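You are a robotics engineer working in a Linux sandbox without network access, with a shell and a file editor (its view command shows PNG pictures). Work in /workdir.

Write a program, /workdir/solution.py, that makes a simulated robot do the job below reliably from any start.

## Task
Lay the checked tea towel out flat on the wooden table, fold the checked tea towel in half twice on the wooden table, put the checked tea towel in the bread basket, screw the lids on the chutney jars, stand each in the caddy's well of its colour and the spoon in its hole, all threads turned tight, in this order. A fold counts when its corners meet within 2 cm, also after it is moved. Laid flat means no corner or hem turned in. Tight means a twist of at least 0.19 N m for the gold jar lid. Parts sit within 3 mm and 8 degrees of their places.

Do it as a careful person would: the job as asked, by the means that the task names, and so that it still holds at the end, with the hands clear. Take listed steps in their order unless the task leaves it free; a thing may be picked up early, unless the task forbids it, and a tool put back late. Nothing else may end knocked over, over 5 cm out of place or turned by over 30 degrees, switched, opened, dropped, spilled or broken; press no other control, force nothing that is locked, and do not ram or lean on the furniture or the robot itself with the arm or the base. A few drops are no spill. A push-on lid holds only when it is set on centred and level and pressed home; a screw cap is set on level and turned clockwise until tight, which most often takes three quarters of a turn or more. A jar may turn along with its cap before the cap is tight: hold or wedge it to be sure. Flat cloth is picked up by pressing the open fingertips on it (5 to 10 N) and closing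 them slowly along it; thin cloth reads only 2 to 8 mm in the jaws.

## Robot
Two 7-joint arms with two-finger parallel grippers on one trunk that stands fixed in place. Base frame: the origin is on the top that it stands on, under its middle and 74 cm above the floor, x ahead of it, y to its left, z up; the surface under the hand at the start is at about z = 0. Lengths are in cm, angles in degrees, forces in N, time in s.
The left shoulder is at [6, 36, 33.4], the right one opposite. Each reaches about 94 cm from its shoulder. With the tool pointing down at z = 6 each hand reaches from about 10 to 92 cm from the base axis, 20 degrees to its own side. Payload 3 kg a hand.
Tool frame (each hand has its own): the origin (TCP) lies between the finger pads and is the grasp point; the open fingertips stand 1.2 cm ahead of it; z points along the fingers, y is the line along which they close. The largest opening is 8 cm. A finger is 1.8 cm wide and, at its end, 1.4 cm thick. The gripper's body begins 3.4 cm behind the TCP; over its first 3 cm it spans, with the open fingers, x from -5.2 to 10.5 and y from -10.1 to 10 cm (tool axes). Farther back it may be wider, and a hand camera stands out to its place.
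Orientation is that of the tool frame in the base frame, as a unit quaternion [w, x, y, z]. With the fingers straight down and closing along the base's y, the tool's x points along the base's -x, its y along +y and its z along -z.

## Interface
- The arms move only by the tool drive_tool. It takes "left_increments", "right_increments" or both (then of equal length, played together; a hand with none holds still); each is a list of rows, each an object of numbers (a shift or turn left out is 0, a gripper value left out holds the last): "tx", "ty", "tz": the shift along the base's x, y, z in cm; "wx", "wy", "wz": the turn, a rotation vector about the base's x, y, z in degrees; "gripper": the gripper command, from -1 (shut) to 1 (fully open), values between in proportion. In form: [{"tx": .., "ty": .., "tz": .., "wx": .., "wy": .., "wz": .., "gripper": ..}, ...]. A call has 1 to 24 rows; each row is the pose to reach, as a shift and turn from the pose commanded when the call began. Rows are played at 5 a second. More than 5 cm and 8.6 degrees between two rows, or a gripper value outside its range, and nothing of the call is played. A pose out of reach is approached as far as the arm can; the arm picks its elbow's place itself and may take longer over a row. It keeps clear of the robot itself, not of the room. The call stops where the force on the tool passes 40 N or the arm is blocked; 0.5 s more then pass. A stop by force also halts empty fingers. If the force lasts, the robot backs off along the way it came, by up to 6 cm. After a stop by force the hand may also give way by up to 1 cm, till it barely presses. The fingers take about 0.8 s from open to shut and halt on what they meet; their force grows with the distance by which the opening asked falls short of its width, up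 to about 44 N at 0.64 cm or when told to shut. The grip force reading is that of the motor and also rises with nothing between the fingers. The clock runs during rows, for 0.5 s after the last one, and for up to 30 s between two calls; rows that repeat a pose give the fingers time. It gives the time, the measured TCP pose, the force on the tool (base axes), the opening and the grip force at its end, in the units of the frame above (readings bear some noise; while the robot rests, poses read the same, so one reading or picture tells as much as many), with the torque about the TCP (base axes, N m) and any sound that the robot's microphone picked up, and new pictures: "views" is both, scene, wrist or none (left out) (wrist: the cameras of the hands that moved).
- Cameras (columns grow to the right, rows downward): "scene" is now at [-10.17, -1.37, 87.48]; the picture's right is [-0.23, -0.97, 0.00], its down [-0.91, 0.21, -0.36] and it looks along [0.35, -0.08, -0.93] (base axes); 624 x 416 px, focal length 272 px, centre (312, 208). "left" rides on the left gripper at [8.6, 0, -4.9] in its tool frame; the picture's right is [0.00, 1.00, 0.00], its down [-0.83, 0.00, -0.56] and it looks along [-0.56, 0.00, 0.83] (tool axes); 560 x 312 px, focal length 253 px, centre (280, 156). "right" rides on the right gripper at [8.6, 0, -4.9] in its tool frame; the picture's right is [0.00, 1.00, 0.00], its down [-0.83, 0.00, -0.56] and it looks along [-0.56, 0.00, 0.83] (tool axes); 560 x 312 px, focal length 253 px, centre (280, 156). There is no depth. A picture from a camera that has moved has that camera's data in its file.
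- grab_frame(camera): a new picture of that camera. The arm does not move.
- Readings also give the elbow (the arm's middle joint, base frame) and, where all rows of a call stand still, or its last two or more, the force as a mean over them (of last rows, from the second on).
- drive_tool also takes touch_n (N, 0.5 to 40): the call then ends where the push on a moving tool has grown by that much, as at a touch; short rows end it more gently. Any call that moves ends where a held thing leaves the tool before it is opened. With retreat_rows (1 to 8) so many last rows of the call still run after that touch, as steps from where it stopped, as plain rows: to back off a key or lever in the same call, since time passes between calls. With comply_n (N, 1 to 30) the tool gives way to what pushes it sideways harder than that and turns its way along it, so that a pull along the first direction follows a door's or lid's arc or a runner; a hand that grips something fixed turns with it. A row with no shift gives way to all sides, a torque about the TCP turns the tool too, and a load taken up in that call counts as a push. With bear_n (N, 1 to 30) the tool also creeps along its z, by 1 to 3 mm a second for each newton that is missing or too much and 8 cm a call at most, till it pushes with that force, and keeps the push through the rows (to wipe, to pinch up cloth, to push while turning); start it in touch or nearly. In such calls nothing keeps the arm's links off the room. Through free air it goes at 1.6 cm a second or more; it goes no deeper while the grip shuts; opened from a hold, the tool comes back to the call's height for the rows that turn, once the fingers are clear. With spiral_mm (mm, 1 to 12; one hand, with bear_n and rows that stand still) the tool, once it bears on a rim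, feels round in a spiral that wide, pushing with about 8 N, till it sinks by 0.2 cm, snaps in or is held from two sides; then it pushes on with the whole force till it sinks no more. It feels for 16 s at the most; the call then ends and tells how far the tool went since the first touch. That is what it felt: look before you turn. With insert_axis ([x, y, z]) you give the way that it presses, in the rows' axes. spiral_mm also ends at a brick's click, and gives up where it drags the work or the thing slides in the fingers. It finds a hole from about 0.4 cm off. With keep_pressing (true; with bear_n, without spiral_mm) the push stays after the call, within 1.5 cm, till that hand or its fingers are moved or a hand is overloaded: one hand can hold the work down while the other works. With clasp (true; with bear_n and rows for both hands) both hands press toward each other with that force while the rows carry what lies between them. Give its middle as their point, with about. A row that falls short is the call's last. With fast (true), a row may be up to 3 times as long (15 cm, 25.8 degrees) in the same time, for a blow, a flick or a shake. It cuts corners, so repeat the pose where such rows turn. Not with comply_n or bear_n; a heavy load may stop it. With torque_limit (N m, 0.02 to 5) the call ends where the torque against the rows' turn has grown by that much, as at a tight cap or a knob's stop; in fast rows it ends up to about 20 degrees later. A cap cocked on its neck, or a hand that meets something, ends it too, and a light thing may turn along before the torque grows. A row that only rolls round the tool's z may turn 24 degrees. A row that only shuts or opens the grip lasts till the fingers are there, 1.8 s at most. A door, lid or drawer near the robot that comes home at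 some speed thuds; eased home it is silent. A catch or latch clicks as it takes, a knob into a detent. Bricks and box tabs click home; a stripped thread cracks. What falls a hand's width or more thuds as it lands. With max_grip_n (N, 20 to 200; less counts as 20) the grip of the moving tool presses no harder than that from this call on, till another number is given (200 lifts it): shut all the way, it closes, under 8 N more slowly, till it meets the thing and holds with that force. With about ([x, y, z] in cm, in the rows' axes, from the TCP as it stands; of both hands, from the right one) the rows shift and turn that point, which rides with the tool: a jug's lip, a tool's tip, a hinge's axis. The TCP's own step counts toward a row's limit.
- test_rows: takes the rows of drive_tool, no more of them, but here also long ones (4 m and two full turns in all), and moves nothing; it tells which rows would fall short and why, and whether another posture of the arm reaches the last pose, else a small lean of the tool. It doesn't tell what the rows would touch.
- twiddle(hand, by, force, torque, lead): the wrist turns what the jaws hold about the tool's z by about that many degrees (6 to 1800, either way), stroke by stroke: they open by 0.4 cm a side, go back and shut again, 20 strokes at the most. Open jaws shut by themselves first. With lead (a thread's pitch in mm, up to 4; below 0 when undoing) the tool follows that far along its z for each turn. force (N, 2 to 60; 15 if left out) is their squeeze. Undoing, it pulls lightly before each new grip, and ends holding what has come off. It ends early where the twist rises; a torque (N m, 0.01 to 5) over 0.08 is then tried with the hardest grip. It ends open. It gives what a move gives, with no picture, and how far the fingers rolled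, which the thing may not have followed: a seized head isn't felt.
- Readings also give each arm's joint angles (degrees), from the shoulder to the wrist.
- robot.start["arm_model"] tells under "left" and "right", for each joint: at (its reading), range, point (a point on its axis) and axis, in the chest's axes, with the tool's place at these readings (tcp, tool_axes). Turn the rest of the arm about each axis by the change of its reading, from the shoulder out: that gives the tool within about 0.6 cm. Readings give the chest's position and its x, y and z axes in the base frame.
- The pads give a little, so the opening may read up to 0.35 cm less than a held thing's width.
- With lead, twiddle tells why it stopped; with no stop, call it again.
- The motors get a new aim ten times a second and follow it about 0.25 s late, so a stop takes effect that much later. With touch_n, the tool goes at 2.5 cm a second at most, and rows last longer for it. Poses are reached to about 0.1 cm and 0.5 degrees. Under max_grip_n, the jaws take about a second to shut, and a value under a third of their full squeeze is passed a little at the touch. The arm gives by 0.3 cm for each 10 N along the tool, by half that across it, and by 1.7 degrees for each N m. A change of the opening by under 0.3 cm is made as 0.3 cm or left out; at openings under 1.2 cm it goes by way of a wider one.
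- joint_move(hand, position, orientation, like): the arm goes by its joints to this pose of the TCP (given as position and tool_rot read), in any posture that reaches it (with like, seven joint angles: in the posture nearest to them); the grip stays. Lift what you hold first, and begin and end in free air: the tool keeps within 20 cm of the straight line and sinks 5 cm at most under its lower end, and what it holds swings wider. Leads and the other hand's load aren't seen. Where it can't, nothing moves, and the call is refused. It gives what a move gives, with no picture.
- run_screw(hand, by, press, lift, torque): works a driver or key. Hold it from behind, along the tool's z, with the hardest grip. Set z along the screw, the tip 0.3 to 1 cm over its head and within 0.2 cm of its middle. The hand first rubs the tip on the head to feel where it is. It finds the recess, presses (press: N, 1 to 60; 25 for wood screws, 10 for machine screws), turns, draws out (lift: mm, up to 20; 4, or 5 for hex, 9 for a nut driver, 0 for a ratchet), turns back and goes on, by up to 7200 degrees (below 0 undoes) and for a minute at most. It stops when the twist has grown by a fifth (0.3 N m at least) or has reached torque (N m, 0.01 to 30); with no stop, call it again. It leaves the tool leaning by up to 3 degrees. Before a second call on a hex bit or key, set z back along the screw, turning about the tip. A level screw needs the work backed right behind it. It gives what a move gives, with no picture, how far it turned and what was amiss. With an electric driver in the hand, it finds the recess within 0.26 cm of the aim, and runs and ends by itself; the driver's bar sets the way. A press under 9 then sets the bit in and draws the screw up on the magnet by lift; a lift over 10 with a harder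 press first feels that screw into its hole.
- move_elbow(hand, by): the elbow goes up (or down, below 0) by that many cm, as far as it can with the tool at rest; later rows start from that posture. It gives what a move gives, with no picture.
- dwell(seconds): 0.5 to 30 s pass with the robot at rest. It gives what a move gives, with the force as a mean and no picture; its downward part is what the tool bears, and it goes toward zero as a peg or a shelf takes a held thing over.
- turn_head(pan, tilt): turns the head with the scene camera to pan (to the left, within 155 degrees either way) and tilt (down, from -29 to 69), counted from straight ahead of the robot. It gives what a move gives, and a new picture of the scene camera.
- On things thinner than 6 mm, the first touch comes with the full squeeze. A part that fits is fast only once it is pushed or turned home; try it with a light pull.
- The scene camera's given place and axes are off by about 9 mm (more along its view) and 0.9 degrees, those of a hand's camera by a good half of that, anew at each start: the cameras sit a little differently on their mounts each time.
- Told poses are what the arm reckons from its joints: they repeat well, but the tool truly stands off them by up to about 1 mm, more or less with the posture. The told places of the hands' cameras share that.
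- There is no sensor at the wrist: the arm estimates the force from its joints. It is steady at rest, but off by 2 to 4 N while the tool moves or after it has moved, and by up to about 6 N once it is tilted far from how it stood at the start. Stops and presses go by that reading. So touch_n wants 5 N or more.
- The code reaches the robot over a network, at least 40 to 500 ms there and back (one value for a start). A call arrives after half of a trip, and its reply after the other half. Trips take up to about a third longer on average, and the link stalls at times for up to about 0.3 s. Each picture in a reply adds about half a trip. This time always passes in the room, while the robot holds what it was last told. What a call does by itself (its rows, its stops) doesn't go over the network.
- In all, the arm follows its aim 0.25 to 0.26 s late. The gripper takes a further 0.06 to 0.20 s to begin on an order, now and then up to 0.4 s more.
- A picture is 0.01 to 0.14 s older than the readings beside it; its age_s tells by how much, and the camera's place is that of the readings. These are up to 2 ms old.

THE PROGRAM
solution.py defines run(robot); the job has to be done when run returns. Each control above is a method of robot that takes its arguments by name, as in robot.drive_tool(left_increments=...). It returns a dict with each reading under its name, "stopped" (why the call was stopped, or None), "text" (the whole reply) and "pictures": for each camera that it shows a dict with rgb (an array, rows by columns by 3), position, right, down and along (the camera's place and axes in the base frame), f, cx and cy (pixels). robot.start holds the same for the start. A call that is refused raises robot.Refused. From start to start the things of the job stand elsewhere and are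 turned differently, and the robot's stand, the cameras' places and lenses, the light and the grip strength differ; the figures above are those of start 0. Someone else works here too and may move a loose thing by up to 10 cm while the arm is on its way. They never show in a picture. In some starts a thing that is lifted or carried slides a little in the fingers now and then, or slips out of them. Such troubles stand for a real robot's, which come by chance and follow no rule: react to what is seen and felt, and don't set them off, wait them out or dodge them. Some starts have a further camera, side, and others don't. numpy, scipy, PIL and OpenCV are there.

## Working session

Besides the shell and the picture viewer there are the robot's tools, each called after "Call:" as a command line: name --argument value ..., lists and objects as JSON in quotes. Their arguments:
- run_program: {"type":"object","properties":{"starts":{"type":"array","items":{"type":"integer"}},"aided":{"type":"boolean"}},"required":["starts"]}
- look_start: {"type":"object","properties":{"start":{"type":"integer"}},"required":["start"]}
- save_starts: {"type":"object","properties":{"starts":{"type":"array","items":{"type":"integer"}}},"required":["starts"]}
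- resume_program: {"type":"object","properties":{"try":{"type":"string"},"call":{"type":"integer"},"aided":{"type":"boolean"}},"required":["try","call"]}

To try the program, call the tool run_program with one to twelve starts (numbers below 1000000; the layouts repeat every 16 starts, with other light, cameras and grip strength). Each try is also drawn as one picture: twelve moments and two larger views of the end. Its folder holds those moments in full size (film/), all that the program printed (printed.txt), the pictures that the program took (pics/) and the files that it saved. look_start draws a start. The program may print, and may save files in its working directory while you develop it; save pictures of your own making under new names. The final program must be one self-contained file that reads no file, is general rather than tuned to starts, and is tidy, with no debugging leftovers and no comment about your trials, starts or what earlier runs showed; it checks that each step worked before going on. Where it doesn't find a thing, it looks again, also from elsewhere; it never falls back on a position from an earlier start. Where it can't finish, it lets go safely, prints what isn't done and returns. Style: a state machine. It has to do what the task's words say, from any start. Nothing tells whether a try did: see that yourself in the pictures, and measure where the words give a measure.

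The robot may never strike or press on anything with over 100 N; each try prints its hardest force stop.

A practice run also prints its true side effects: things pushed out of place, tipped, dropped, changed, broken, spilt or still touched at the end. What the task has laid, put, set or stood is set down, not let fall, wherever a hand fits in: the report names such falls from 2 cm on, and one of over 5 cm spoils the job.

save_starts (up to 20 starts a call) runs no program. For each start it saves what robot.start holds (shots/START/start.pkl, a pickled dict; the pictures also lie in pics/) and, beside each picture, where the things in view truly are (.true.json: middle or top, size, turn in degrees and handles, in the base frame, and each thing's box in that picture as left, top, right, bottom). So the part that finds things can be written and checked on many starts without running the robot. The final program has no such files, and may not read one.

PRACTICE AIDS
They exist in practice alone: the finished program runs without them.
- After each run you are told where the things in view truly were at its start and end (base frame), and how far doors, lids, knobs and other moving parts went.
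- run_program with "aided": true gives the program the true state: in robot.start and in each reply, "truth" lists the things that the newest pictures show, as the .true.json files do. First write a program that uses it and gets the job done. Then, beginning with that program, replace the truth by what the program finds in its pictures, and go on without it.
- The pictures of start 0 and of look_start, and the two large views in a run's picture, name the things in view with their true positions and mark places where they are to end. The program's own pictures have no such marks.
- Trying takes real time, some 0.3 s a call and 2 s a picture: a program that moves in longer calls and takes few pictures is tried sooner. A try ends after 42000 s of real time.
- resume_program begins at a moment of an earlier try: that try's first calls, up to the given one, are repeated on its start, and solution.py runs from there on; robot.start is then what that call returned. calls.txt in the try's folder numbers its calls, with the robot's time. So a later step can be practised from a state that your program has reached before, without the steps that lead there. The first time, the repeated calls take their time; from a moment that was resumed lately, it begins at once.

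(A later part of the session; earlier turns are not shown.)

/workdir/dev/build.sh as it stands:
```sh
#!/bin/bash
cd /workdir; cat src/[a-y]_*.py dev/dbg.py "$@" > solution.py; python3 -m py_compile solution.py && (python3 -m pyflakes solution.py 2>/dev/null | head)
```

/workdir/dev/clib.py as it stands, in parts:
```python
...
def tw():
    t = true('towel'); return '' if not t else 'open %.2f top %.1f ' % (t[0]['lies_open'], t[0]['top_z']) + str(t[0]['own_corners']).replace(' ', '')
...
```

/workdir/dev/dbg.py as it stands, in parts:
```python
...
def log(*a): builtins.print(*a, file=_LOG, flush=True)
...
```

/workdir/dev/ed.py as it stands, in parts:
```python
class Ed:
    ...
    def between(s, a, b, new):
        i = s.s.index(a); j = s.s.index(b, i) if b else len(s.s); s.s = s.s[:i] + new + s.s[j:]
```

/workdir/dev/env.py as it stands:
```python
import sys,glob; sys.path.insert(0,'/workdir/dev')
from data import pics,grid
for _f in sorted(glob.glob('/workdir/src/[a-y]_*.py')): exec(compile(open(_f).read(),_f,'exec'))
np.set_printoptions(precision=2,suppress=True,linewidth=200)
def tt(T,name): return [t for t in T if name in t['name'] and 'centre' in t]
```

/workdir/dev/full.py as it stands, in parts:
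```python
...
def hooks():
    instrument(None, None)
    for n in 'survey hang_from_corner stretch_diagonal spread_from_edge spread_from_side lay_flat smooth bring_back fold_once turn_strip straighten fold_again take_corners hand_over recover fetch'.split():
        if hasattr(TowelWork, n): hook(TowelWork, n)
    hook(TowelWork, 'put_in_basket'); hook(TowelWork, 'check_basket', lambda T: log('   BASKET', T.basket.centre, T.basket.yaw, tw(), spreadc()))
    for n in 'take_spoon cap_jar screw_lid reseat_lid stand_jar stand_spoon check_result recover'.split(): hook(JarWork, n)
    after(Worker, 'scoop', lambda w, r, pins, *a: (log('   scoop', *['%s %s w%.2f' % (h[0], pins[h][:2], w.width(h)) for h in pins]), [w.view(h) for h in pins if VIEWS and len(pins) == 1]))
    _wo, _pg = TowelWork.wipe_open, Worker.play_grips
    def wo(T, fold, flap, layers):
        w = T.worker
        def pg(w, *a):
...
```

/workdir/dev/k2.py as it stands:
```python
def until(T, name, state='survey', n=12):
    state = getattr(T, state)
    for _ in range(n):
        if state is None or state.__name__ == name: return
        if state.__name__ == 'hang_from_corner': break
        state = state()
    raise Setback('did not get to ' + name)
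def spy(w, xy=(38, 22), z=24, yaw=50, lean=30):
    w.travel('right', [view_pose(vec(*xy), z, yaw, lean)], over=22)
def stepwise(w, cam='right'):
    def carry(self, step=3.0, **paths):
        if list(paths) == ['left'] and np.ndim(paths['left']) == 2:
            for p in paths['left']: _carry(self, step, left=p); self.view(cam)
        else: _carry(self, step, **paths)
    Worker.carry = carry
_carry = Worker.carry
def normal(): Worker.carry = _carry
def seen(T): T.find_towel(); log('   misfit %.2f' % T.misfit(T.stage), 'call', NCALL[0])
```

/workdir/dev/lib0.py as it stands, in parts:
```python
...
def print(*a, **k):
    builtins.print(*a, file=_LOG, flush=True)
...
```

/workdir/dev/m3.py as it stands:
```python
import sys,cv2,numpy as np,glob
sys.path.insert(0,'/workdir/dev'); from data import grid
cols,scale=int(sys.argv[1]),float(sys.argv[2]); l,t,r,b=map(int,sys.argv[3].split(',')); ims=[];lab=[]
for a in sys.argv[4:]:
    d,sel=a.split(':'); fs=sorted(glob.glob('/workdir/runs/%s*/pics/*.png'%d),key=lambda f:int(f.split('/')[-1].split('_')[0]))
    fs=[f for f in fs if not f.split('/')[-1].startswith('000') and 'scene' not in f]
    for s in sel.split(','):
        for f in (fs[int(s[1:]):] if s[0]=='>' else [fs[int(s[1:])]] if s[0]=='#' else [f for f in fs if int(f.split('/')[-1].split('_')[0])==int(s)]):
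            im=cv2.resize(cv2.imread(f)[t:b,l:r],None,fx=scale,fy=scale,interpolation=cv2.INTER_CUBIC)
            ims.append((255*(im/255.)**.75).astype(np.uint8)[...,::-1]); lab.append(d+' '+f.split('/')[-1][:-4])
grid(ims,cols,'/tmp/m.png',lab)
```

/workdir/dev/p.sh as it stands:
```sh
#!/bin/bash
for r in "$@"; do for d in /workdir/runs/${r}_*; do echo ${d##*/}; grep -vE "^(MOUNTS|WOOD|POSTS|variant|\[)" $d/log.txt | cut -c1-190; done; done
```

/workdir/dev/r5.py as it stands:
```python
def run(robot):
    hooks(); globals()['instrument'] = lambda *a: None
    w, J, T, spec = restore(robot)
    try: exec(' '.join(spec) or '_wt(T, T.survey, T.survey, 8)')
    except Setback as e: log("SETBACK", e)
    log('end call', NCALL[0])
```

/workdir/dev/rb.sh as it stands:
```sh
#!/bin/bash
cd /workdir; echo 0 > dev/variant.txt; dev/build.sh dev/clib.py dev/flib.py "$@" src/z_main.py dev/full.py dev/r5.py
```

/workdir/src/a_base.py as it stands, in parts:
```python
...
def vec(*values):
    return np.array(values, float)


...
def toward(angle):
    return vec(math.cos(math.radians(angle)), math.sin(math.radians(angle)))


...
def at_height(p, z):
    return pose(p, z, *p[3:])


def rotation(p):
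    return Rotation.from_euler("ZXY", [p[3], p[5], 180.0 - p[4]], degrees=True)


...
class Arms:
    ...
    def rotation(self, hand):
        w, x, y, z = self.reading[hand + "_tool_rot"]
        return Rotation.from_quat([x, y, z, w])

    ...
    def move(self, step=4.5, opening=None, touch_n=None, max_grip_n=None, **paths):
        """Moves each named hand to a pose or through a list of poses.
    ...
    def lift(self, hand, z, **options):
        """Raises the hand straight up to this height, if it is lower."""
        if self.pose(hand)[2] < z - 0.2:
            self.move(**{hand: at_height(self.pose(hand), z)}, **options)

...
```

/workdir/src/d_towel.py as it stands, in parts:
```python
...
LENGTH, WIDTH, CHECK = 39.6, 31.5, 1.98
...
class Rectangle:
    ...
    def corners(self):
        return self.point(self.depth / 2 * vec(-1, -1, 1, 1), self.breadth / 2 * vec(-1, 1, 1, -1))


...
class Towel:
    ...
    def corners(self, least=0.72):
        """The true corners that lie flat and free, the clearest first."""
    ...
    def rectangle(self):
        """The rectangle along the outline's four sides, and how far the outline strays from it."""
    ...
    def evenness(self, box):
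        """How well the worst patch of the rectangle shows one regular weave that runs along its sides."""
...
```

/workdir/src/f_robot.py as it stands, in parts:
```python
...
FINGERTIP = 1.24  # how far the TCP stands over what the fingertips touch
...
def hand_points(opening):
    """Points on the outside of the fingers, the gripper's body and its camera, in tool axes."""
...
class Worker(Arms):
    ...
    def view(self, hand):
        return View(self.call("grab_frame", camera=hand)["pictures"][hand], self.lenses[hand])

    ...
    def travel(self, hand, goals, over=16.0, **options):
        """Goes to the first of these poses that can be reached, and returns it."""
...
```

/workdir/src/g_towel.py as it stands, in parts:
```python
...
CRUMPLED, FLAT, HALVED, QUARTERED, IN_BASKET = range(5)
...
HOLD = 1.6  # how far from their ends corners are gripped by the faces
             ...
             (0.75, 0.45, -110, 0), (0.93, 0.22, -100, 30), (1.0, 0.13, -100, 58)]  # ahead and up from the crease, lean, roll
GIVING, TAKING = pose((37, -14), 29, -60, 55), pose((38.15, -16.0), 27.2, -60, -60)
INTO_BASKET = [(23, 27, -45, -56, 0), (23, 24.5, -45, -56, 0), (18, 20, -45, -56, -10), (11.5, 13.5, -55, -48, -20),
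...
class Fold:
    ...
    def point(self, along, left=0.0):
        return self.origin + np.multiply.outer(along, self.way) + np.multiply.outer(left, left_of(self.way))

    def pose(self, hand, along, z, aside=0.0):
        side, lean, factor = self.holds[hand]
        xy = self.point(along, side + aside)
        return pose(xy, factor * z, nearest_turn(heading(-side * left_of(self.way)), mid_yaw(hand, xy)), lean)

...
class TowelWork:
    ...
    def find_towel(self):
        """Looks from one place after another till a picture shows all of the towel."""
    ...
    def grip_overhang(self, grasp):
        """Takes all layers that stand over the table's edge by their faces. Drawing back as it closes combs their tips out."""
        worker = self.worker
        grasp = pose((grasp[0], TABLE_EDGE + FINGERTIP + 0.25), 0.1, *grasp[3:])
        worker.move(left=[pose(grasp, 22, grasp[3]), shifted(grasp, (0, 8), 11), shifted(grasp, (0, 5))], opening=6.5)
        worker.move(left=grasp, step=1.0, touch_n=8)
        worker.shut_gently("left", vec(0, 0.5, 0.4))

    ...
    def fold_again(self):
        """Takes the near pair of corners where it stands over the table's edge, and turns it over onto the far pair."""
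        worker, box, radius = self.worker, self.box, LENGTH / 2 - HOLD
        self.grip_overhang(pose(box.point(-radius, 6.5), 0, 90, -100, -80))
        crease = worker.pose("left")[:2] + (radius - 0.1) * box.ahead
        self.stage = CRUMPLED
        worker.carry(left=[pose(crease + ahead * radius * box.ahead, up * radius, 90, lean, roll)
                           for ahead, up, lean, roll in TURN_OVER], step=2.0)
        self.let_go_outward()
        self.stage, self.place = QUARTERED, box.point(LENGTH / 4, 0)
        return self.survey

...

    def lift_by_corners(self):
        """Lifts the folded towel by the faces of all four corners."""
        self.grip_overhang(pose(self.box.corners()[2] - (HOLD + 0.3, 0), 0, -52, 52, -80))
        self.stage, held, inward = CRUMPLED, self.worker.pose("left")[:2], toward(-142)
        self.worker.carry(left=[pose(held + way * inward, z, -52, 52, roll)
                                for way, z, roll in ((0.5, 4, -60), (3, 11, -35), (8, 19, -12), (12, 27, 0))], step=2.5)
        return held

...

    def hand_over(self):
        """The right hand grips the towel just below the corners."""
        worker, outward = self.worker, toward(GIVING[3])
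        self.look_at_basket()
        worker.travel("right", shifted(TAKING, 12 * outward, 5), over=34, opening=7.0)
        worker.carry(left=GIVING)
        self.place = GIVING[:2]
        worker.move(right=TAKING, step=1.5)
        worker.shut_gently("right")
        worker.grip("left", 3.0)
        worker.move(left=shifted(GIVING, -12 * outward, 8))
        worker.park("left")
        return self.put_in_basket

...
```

View /tmp/m.png

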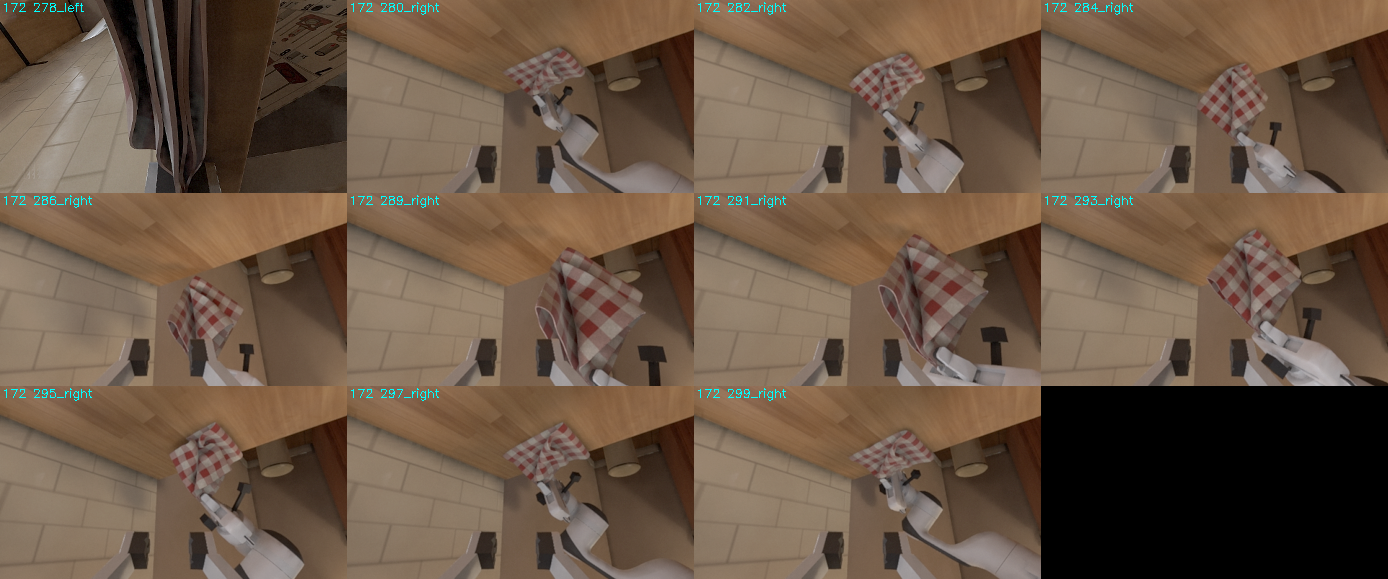

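View /workdir/runs/172_start37/film.png

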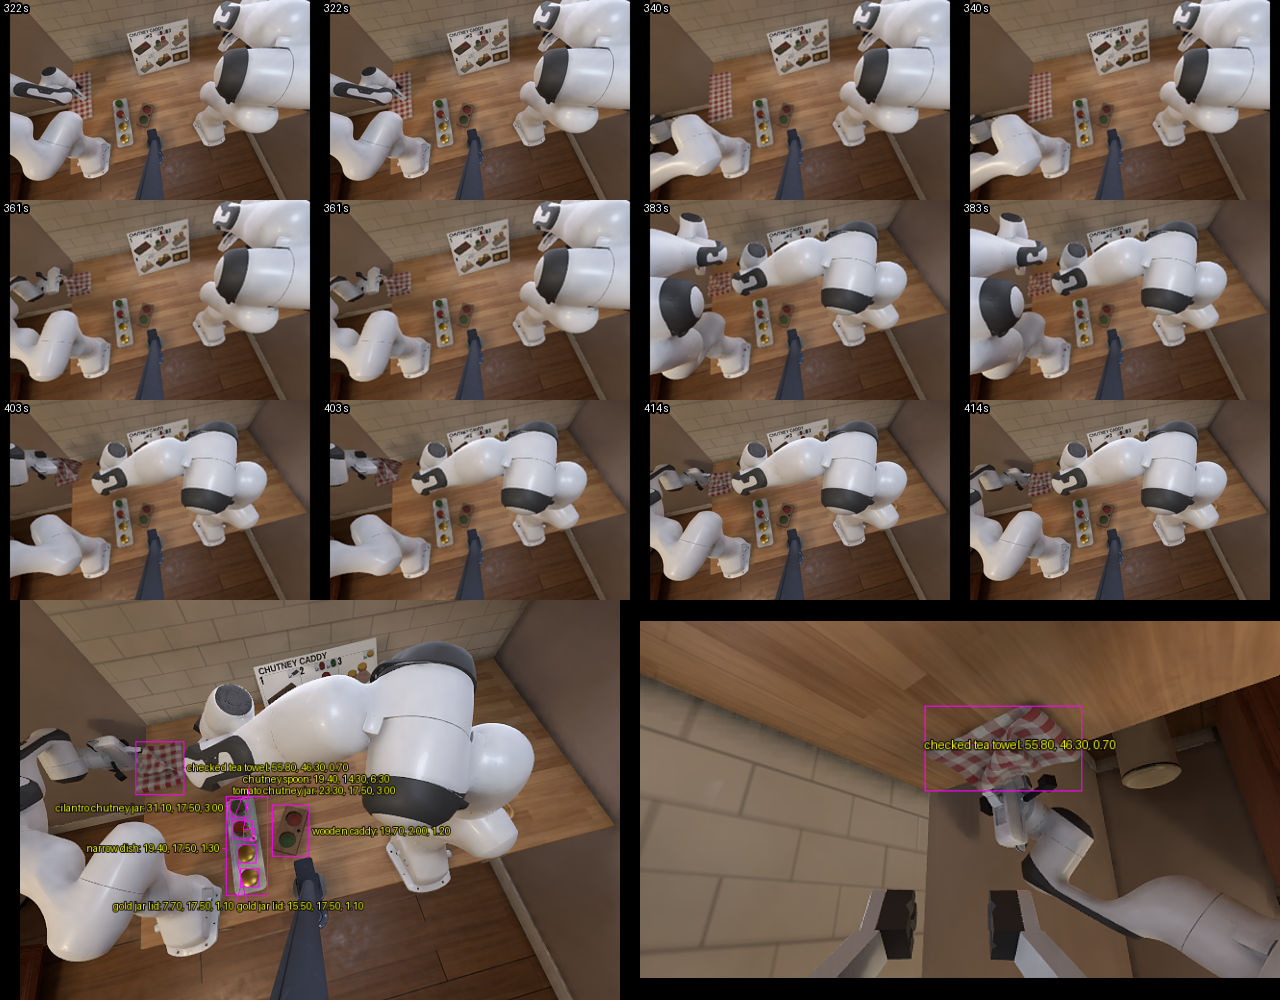

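```bash
cd /workdir
cat >> dev/k2.py <<'E'
def sweep(T, pts, yaw=-52, lean=0, opening=0, roll=0, step=1.0):
    w = T.worker
    path = [pose(p[:2], p[2] + FINGERTIP, yaw, lean, roll) for p in pts]
    w.travel('left', at_height(path[0], 8), over=12, opening=opening)
    for p in path:
        w.move(left=p, step=step); w.view('right'); log('   ', tw())
    w.lift('left', 12)
E
cat > dev/resume.txt <<'E'
159_start37 3 1 225 spy(w,(40,14),20,60,35);sweep(T,[(49,52,.8),(53,49,.8),(57,45,.9),(61,41,1.0),(66,36,1.0)],38);seen(T)#EDGE
E
dev/rb.sh dev/k2.py
```

```text
(no output)
```

Call:
resume_program --try "171_start37" --call 225 --aided true

```text
start 37: the program ran to its end; ended at 401 s after 21 calls; force stops 0; side effects: none; picture: runs/173_start37/film.png
truly, at the start (base frame, cm): checked tea towel middle [22.6, -24.2, 1.8], its own corners [[19.6, -16.6, 0.1], [14.1, -22.2, 2.0], [29.0, -35.4, 0.3], [36.9, -20.6, 0.1]], 31% lying open; wooden table top [36.9, -26.2, 0.0], turned -90.0 degrees; wooden caddy middle [19.7, 2.0, 1.2], turned -118.0 degrees; cilantro chutney jar middle [31.1, 17.5, 3.0], turned -90.0 degrees; tomato chutney jar middle [23.3, 17.5, 3.0], turned -90.0 degrees; chutney spoon middle [19.4, 14.3, 6.3], turned -90.0 degrees; gold jar lid middle [15.5, 17.5, 1.1], turned -90.0 degrees; gold jar lid middle [7.7, 17.5, 1.1], turned -90.0 degrees; leaflet middle [63.0, -19.5, 13.3], turned -85.0 degrees; bread basket middle [17.9, -57.8, 2.0], turned -83.0 degrees
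truly, at the end (base frame, cm): checked tea towel middle [59.8, 43.8, 0.4], its own corners [[68.8, 51.6, 0.2], [69.1, 51.3, 0.1], [68.5, 52.0, 1.0], [69.1, 51.4, 0.3]], 27% lying open; wooden table top [36.9, -26.2, 0.0], turned -90.0 degrees; wooden caddy middle [19.7, 2.0, 1.2], turned -118.0 degrees; cilantro chutney jar middle [31.1, 17.5, 3.0], turned -90.0 degrees; tomato chutney jar middle [23.3, 17.5, 3.0], turned -90.0 degrees; chutney spoon middle [19.4, 14.3, 6.3], turned -90.0 degrees; gold jar lid middle [15.5, 17.5, 1.1], turned -90.0 degrees; gold jar lid middle [7.7, 17.5, 1.1], turned -90.0 degrees; bread basket middle [17.9, -57.8, 2.0], turned -83.0 degrees
```

```bash
cd /workdir && dev/p.sh 173; python3 dev/m3.py 3 1.6 150,20,430,220 '173:>0'
```

```text
173_start37
    open 0.26 top 3.9 [[66.0,52.8,-0.1],[66.3,52.4,-0.5],[65.5,53.5,0.2],[66.0,52.6,0.4]]
    open 0.26 top 3.9 [[68.6,51.6,0.3],[69.0,51.4,0.1],[68.2,52.2,0.9],[68.8,51.3,0.7]]
    open 0.27 top 3.8 [[68.8,51.5,0.2],[69.1,51.3,0.1],[68.4,52.2,1.1],[69.1,51.3,0.3]]
    open 0.27 top 2.6 [[68.8,51.5,0.2],[69.1,51.3,0.1],[68.3,52.1,1.3],[69.1,51.4,0.3]]
    open 0.27 top 1.5 [[68.8,51.6,0.2],[69.1,51.3,0.1],[68.5,52.0,1.0],[69.1,51.4,0.3]]
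   look o True [59.73 43.53] 20.3x16.6 y3.1 s0.72 e0.90 (49.4,51.1|0.90) (49.9,34.8|0.89) (69.4,52.5|0.88) 
         open 0.27 top 1.7 [[68.8,51.6,0.2],[69.1,51.3,0.1],[68.5,52.0,1.0],[69.1,51.4,0.3]] SPREAD 1.29
   misfit 0.72 call 246
end call 246
```

View /tmp/m.png

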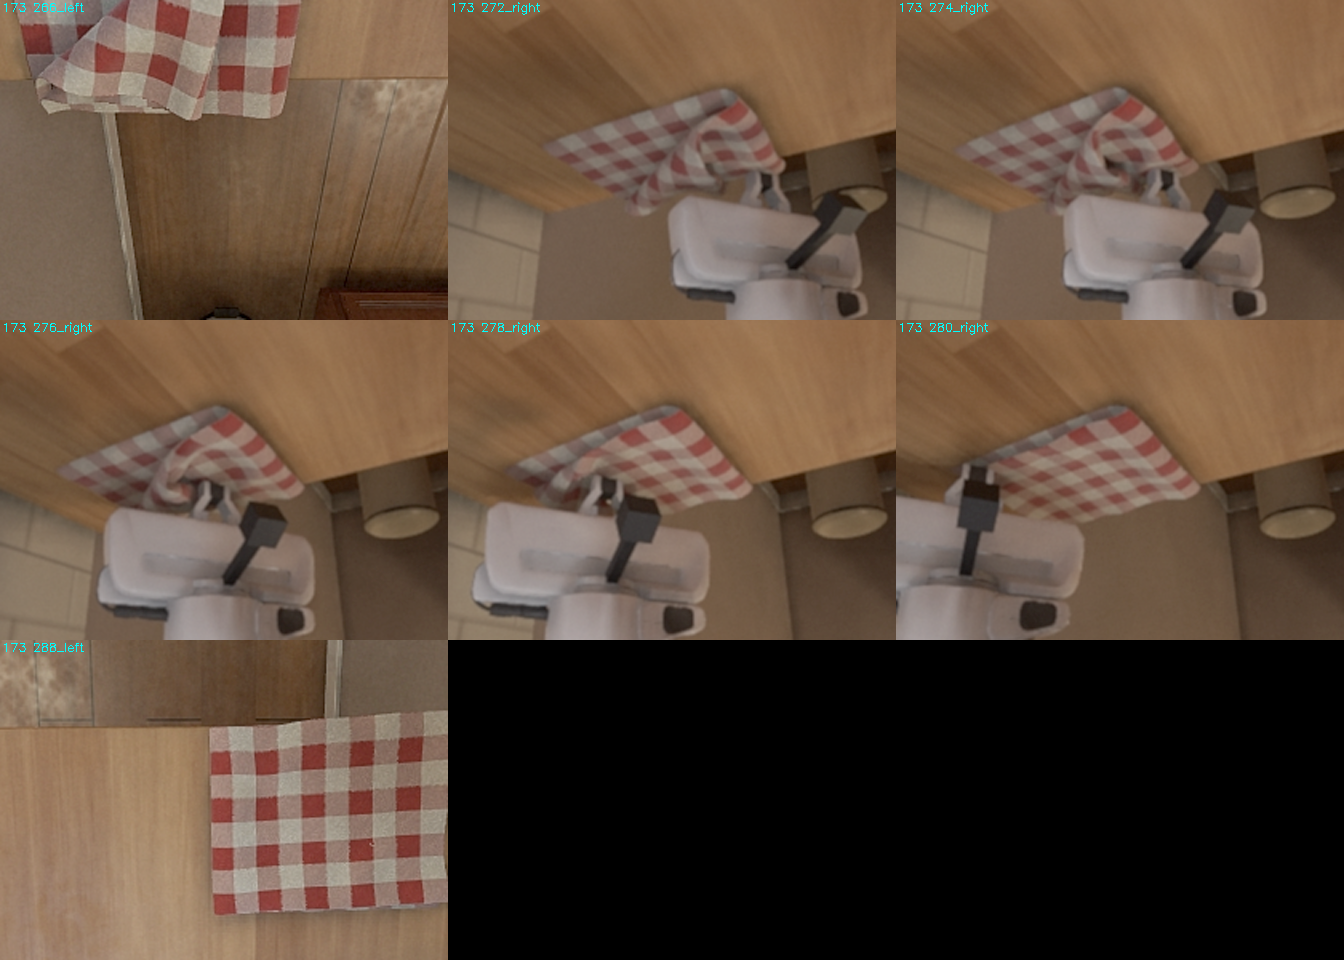

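```bash
cd /workdir && cat > /tmp/k.py <<'E'
import sys; sys.path.insert(0,'dev')
from env import *
inward=toward(-142)
for way,z,roll in ((0,0.1,-80),(0.5,4,-60),(5,6,-60),(3,4.2,-67),(1,2.5,-75),(.5,1.6,-77.5),(0,.8,-80)):
    p=pose(vec(64.3,52.39)+way*inward,z,-52,52,roll); P=rotation(p).apply(hand_points(0.46))+p[:3]
    g=np.maximum(P[:,1]-50.4,P[:,2]); i=g.argmin(); print(way,z,roll,g[i].round(2),hand_points(.46)[i],P[i], rotation(p).apply([0,0,1]))
E
python3 /tmp/k.py; cat runs/172_start37/pics/299_right.json | head -c 600; ls runs/172_start37/pics | tail -3; cat runs/172_start37/printed.txt
```

```text
0 0.1 -80 0.77 [-0.9  -0.23  1.2 ] [65.17 51.17  0.32] [ 0.01 -0.99 -0.11]
0.5 4 -60 1.86 [0.9  1.63 1.2 ] [63.8  51.5   1.86] [ 0.06 -0.95 -0.31]
5 6 -60 3.51 [ 0.    4.08 -3.4 ] [61.75 53.79  3.51] [ 0.06 -0.95 -0.31]
3 4.2 -67 2.11 [ 0.9   2.23 -1.  ] [61.73 52.08  2.11] [ 0.04 -0.97 -0.24]
1 2.5 -75 0.55 [0.9  1.63 1.2 ] [62.98 50.86  0.55] [ 0.02 -0.99 -0.16]
0.5 1.6 -77.5 0.7 [-0.9   1.63  1.2 ] [65.08 51.1   0.  ] [ 0.01 -0.99 -0.13]
0 0.8 -80 0.78 [ 0.9  -0.23  1.2 ] [63.39 51.18  0.78] [ 0.01 -0.99 -0.11]
{"position": [35.93, 10.02, 24.0], "right": [-0.7655, 0.6434, 0.0031], "down": [0.2339, 0.2738, 0.9329], "along": [0.5994, 0.7149, -0.3601], "f": 253.4, "cx": 280.0, "cy": 156.0, "age_s": 0.026}297_right.png
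299_right.json
299_right.png
```

```bash
cd /workdir && python3 - <<'E'
import sys; sys.path.insert(0,'dev'); from ed import Ed
with Ed('src/g_towel.py') as e:
    e.between("    def lift_by_corners(self):", "    def hand_over(self):", '''    def open_flap(self):
        """The half that was turned over by one corner trails its other one; a finger sweeps that into place."""
        for _ in range(3):
            towel = self.find_towel()
            self.box, stray = towel.rectangle()
            box = self.box
            if stray < 1.5 and towel.evenness(box) > 0.6 or abs(box.depth - LENGTH / 2) > 5:
                break
            far = box.corners()[2]
            path = [pose(far - back * box.ahead - right * box.left, FINGERTIP + up, box.yaw + 38) for back, right, up in SWEEP]
            self.worker.travel("left", at_height(path[0], 8), over=12, opening=0)
            self.worker.move(left=path, step=1.0)
            self.worker.lift("left", 12)
        return self.survey

    def take_corners(self):
        """Lifts the folded towel by the faces of all four corners."""
        self.grip_overhang(pose(self.box.corners()[2] - (HOLD + 0.3, 0), 0, -52, 52, -80))
        self.stage, held, inward = CRUMPLED, self.worker.pose("left")[:2], toward(-142)
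        self.worker.carry(left=[pose(held + way * inward, z, -52, 52, roll)
                                for way, z, roll in ((0, 4, -60), (3, 11, -35), (8, 19, -12), (12, 27, 0))], step=2.5)
        return self.hand_over

''')
    e.rep('''box.point(LENGTH / 4, 0)
        return self.survey''', '''box.point(LENGTH / 4, 0)
        return self.open_flap''')
    e.rep("GIVING, TAKING =", "SWEEP = [(19, -0.5, 2.0), (15, 2.7, 1.0), (9, 8.3, 1.0), (-0.5, 17.5, 1.0)]  # back and to the right from the corners, and up\nGIVING, TAKING =")
with Ed('dev/full.py') as e:
    e.rep("turn_strip straighten", "turn_strip open_flap")
E
cat > dev/resume.txt <<'E'
159_start37 3 1 225 T.place=vec(56,45);until(T,'end','open_flap')
E
dev/rb.sh dev/k2.py
```

```text
(no output)
```

Call:
resume_program --try "171_start37" --call 225 --aided true

```text
start 37: the program ran to its end; ended at 471 s after 48 calls; force stops 0; side effects: none; picture: runs/174_start37/film.png
truly, at the start (base frame, cm): checked tea towel middle [22.6, -24.2, 1.8], its own corners [[19.6, -16.6, 0.1], [14.1, -22.2, 2.0], [29.0, -35.4, 0.3], [36.9, -20.6, 0.1]], 31% lying open; wooden table top [36.9, -26.2, 0.0], turned -90.0 degrees; wooden caddy middle [19.7, 2.0, 1.2], turned -118.0 degrees; cilantro chutney jar middle [31.1, 17.5, 3.0], turned -90.0 degrees; tomato chutney jar middle [23.3, 17.5, 3.0], turned -90.0 degrees; chutney spoon middle [19.4, 14.3, 6.3], turned -90.0 degrees; gold jar lid middle [15.5, 17.5, 1.1], turned -90.0 degrees; gold jar lid middle [7.7, 17.5, 1.1], turned -90.0 degrees; leaflet middle [63.0, -19.5, 13.3], turned -85.0 degrees; bread basket middle [17.9, -57.8, 2.0], turned -83.0 degrees
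truly, at the end (base frame, cm): checked tea towel middle [21.1, -59.3, 1.1], its own corners [[27.9, -49.3, 0.8], [28.3, -49.3, 0.6], [26.8, -49.0, 1.6], [27.5, -49.3, 1.0]], 26% lying open; wooden table top [36.9, -26.2, 0.0], turned -90.0 degrees; bread basket top [17.9, -57.8, 0.5], turned -83.0 degrees; wooden caddy middle [19.7, 2.0, 1.2], turned -118.0 degrees; cilantro chutney jar middle [31.1, 17.5, 3.0], turned -90.0 degrees; tomato chutney jar middle [23.3, 17.5, 3.0], turned -90.0 degrees; chutney spoon middle [19.4, 14.3, 6.3], turned -90.0 degrees; gold jar lid middle [15.5, 17.5, 1.1], turned -90.0 degrees; gold jar lid middle [7.7, 17.5, 1.1], turned -90.0 degrees; bread basket middle [17.9, -57.8, 2.0], turned -83.0 degrees
```

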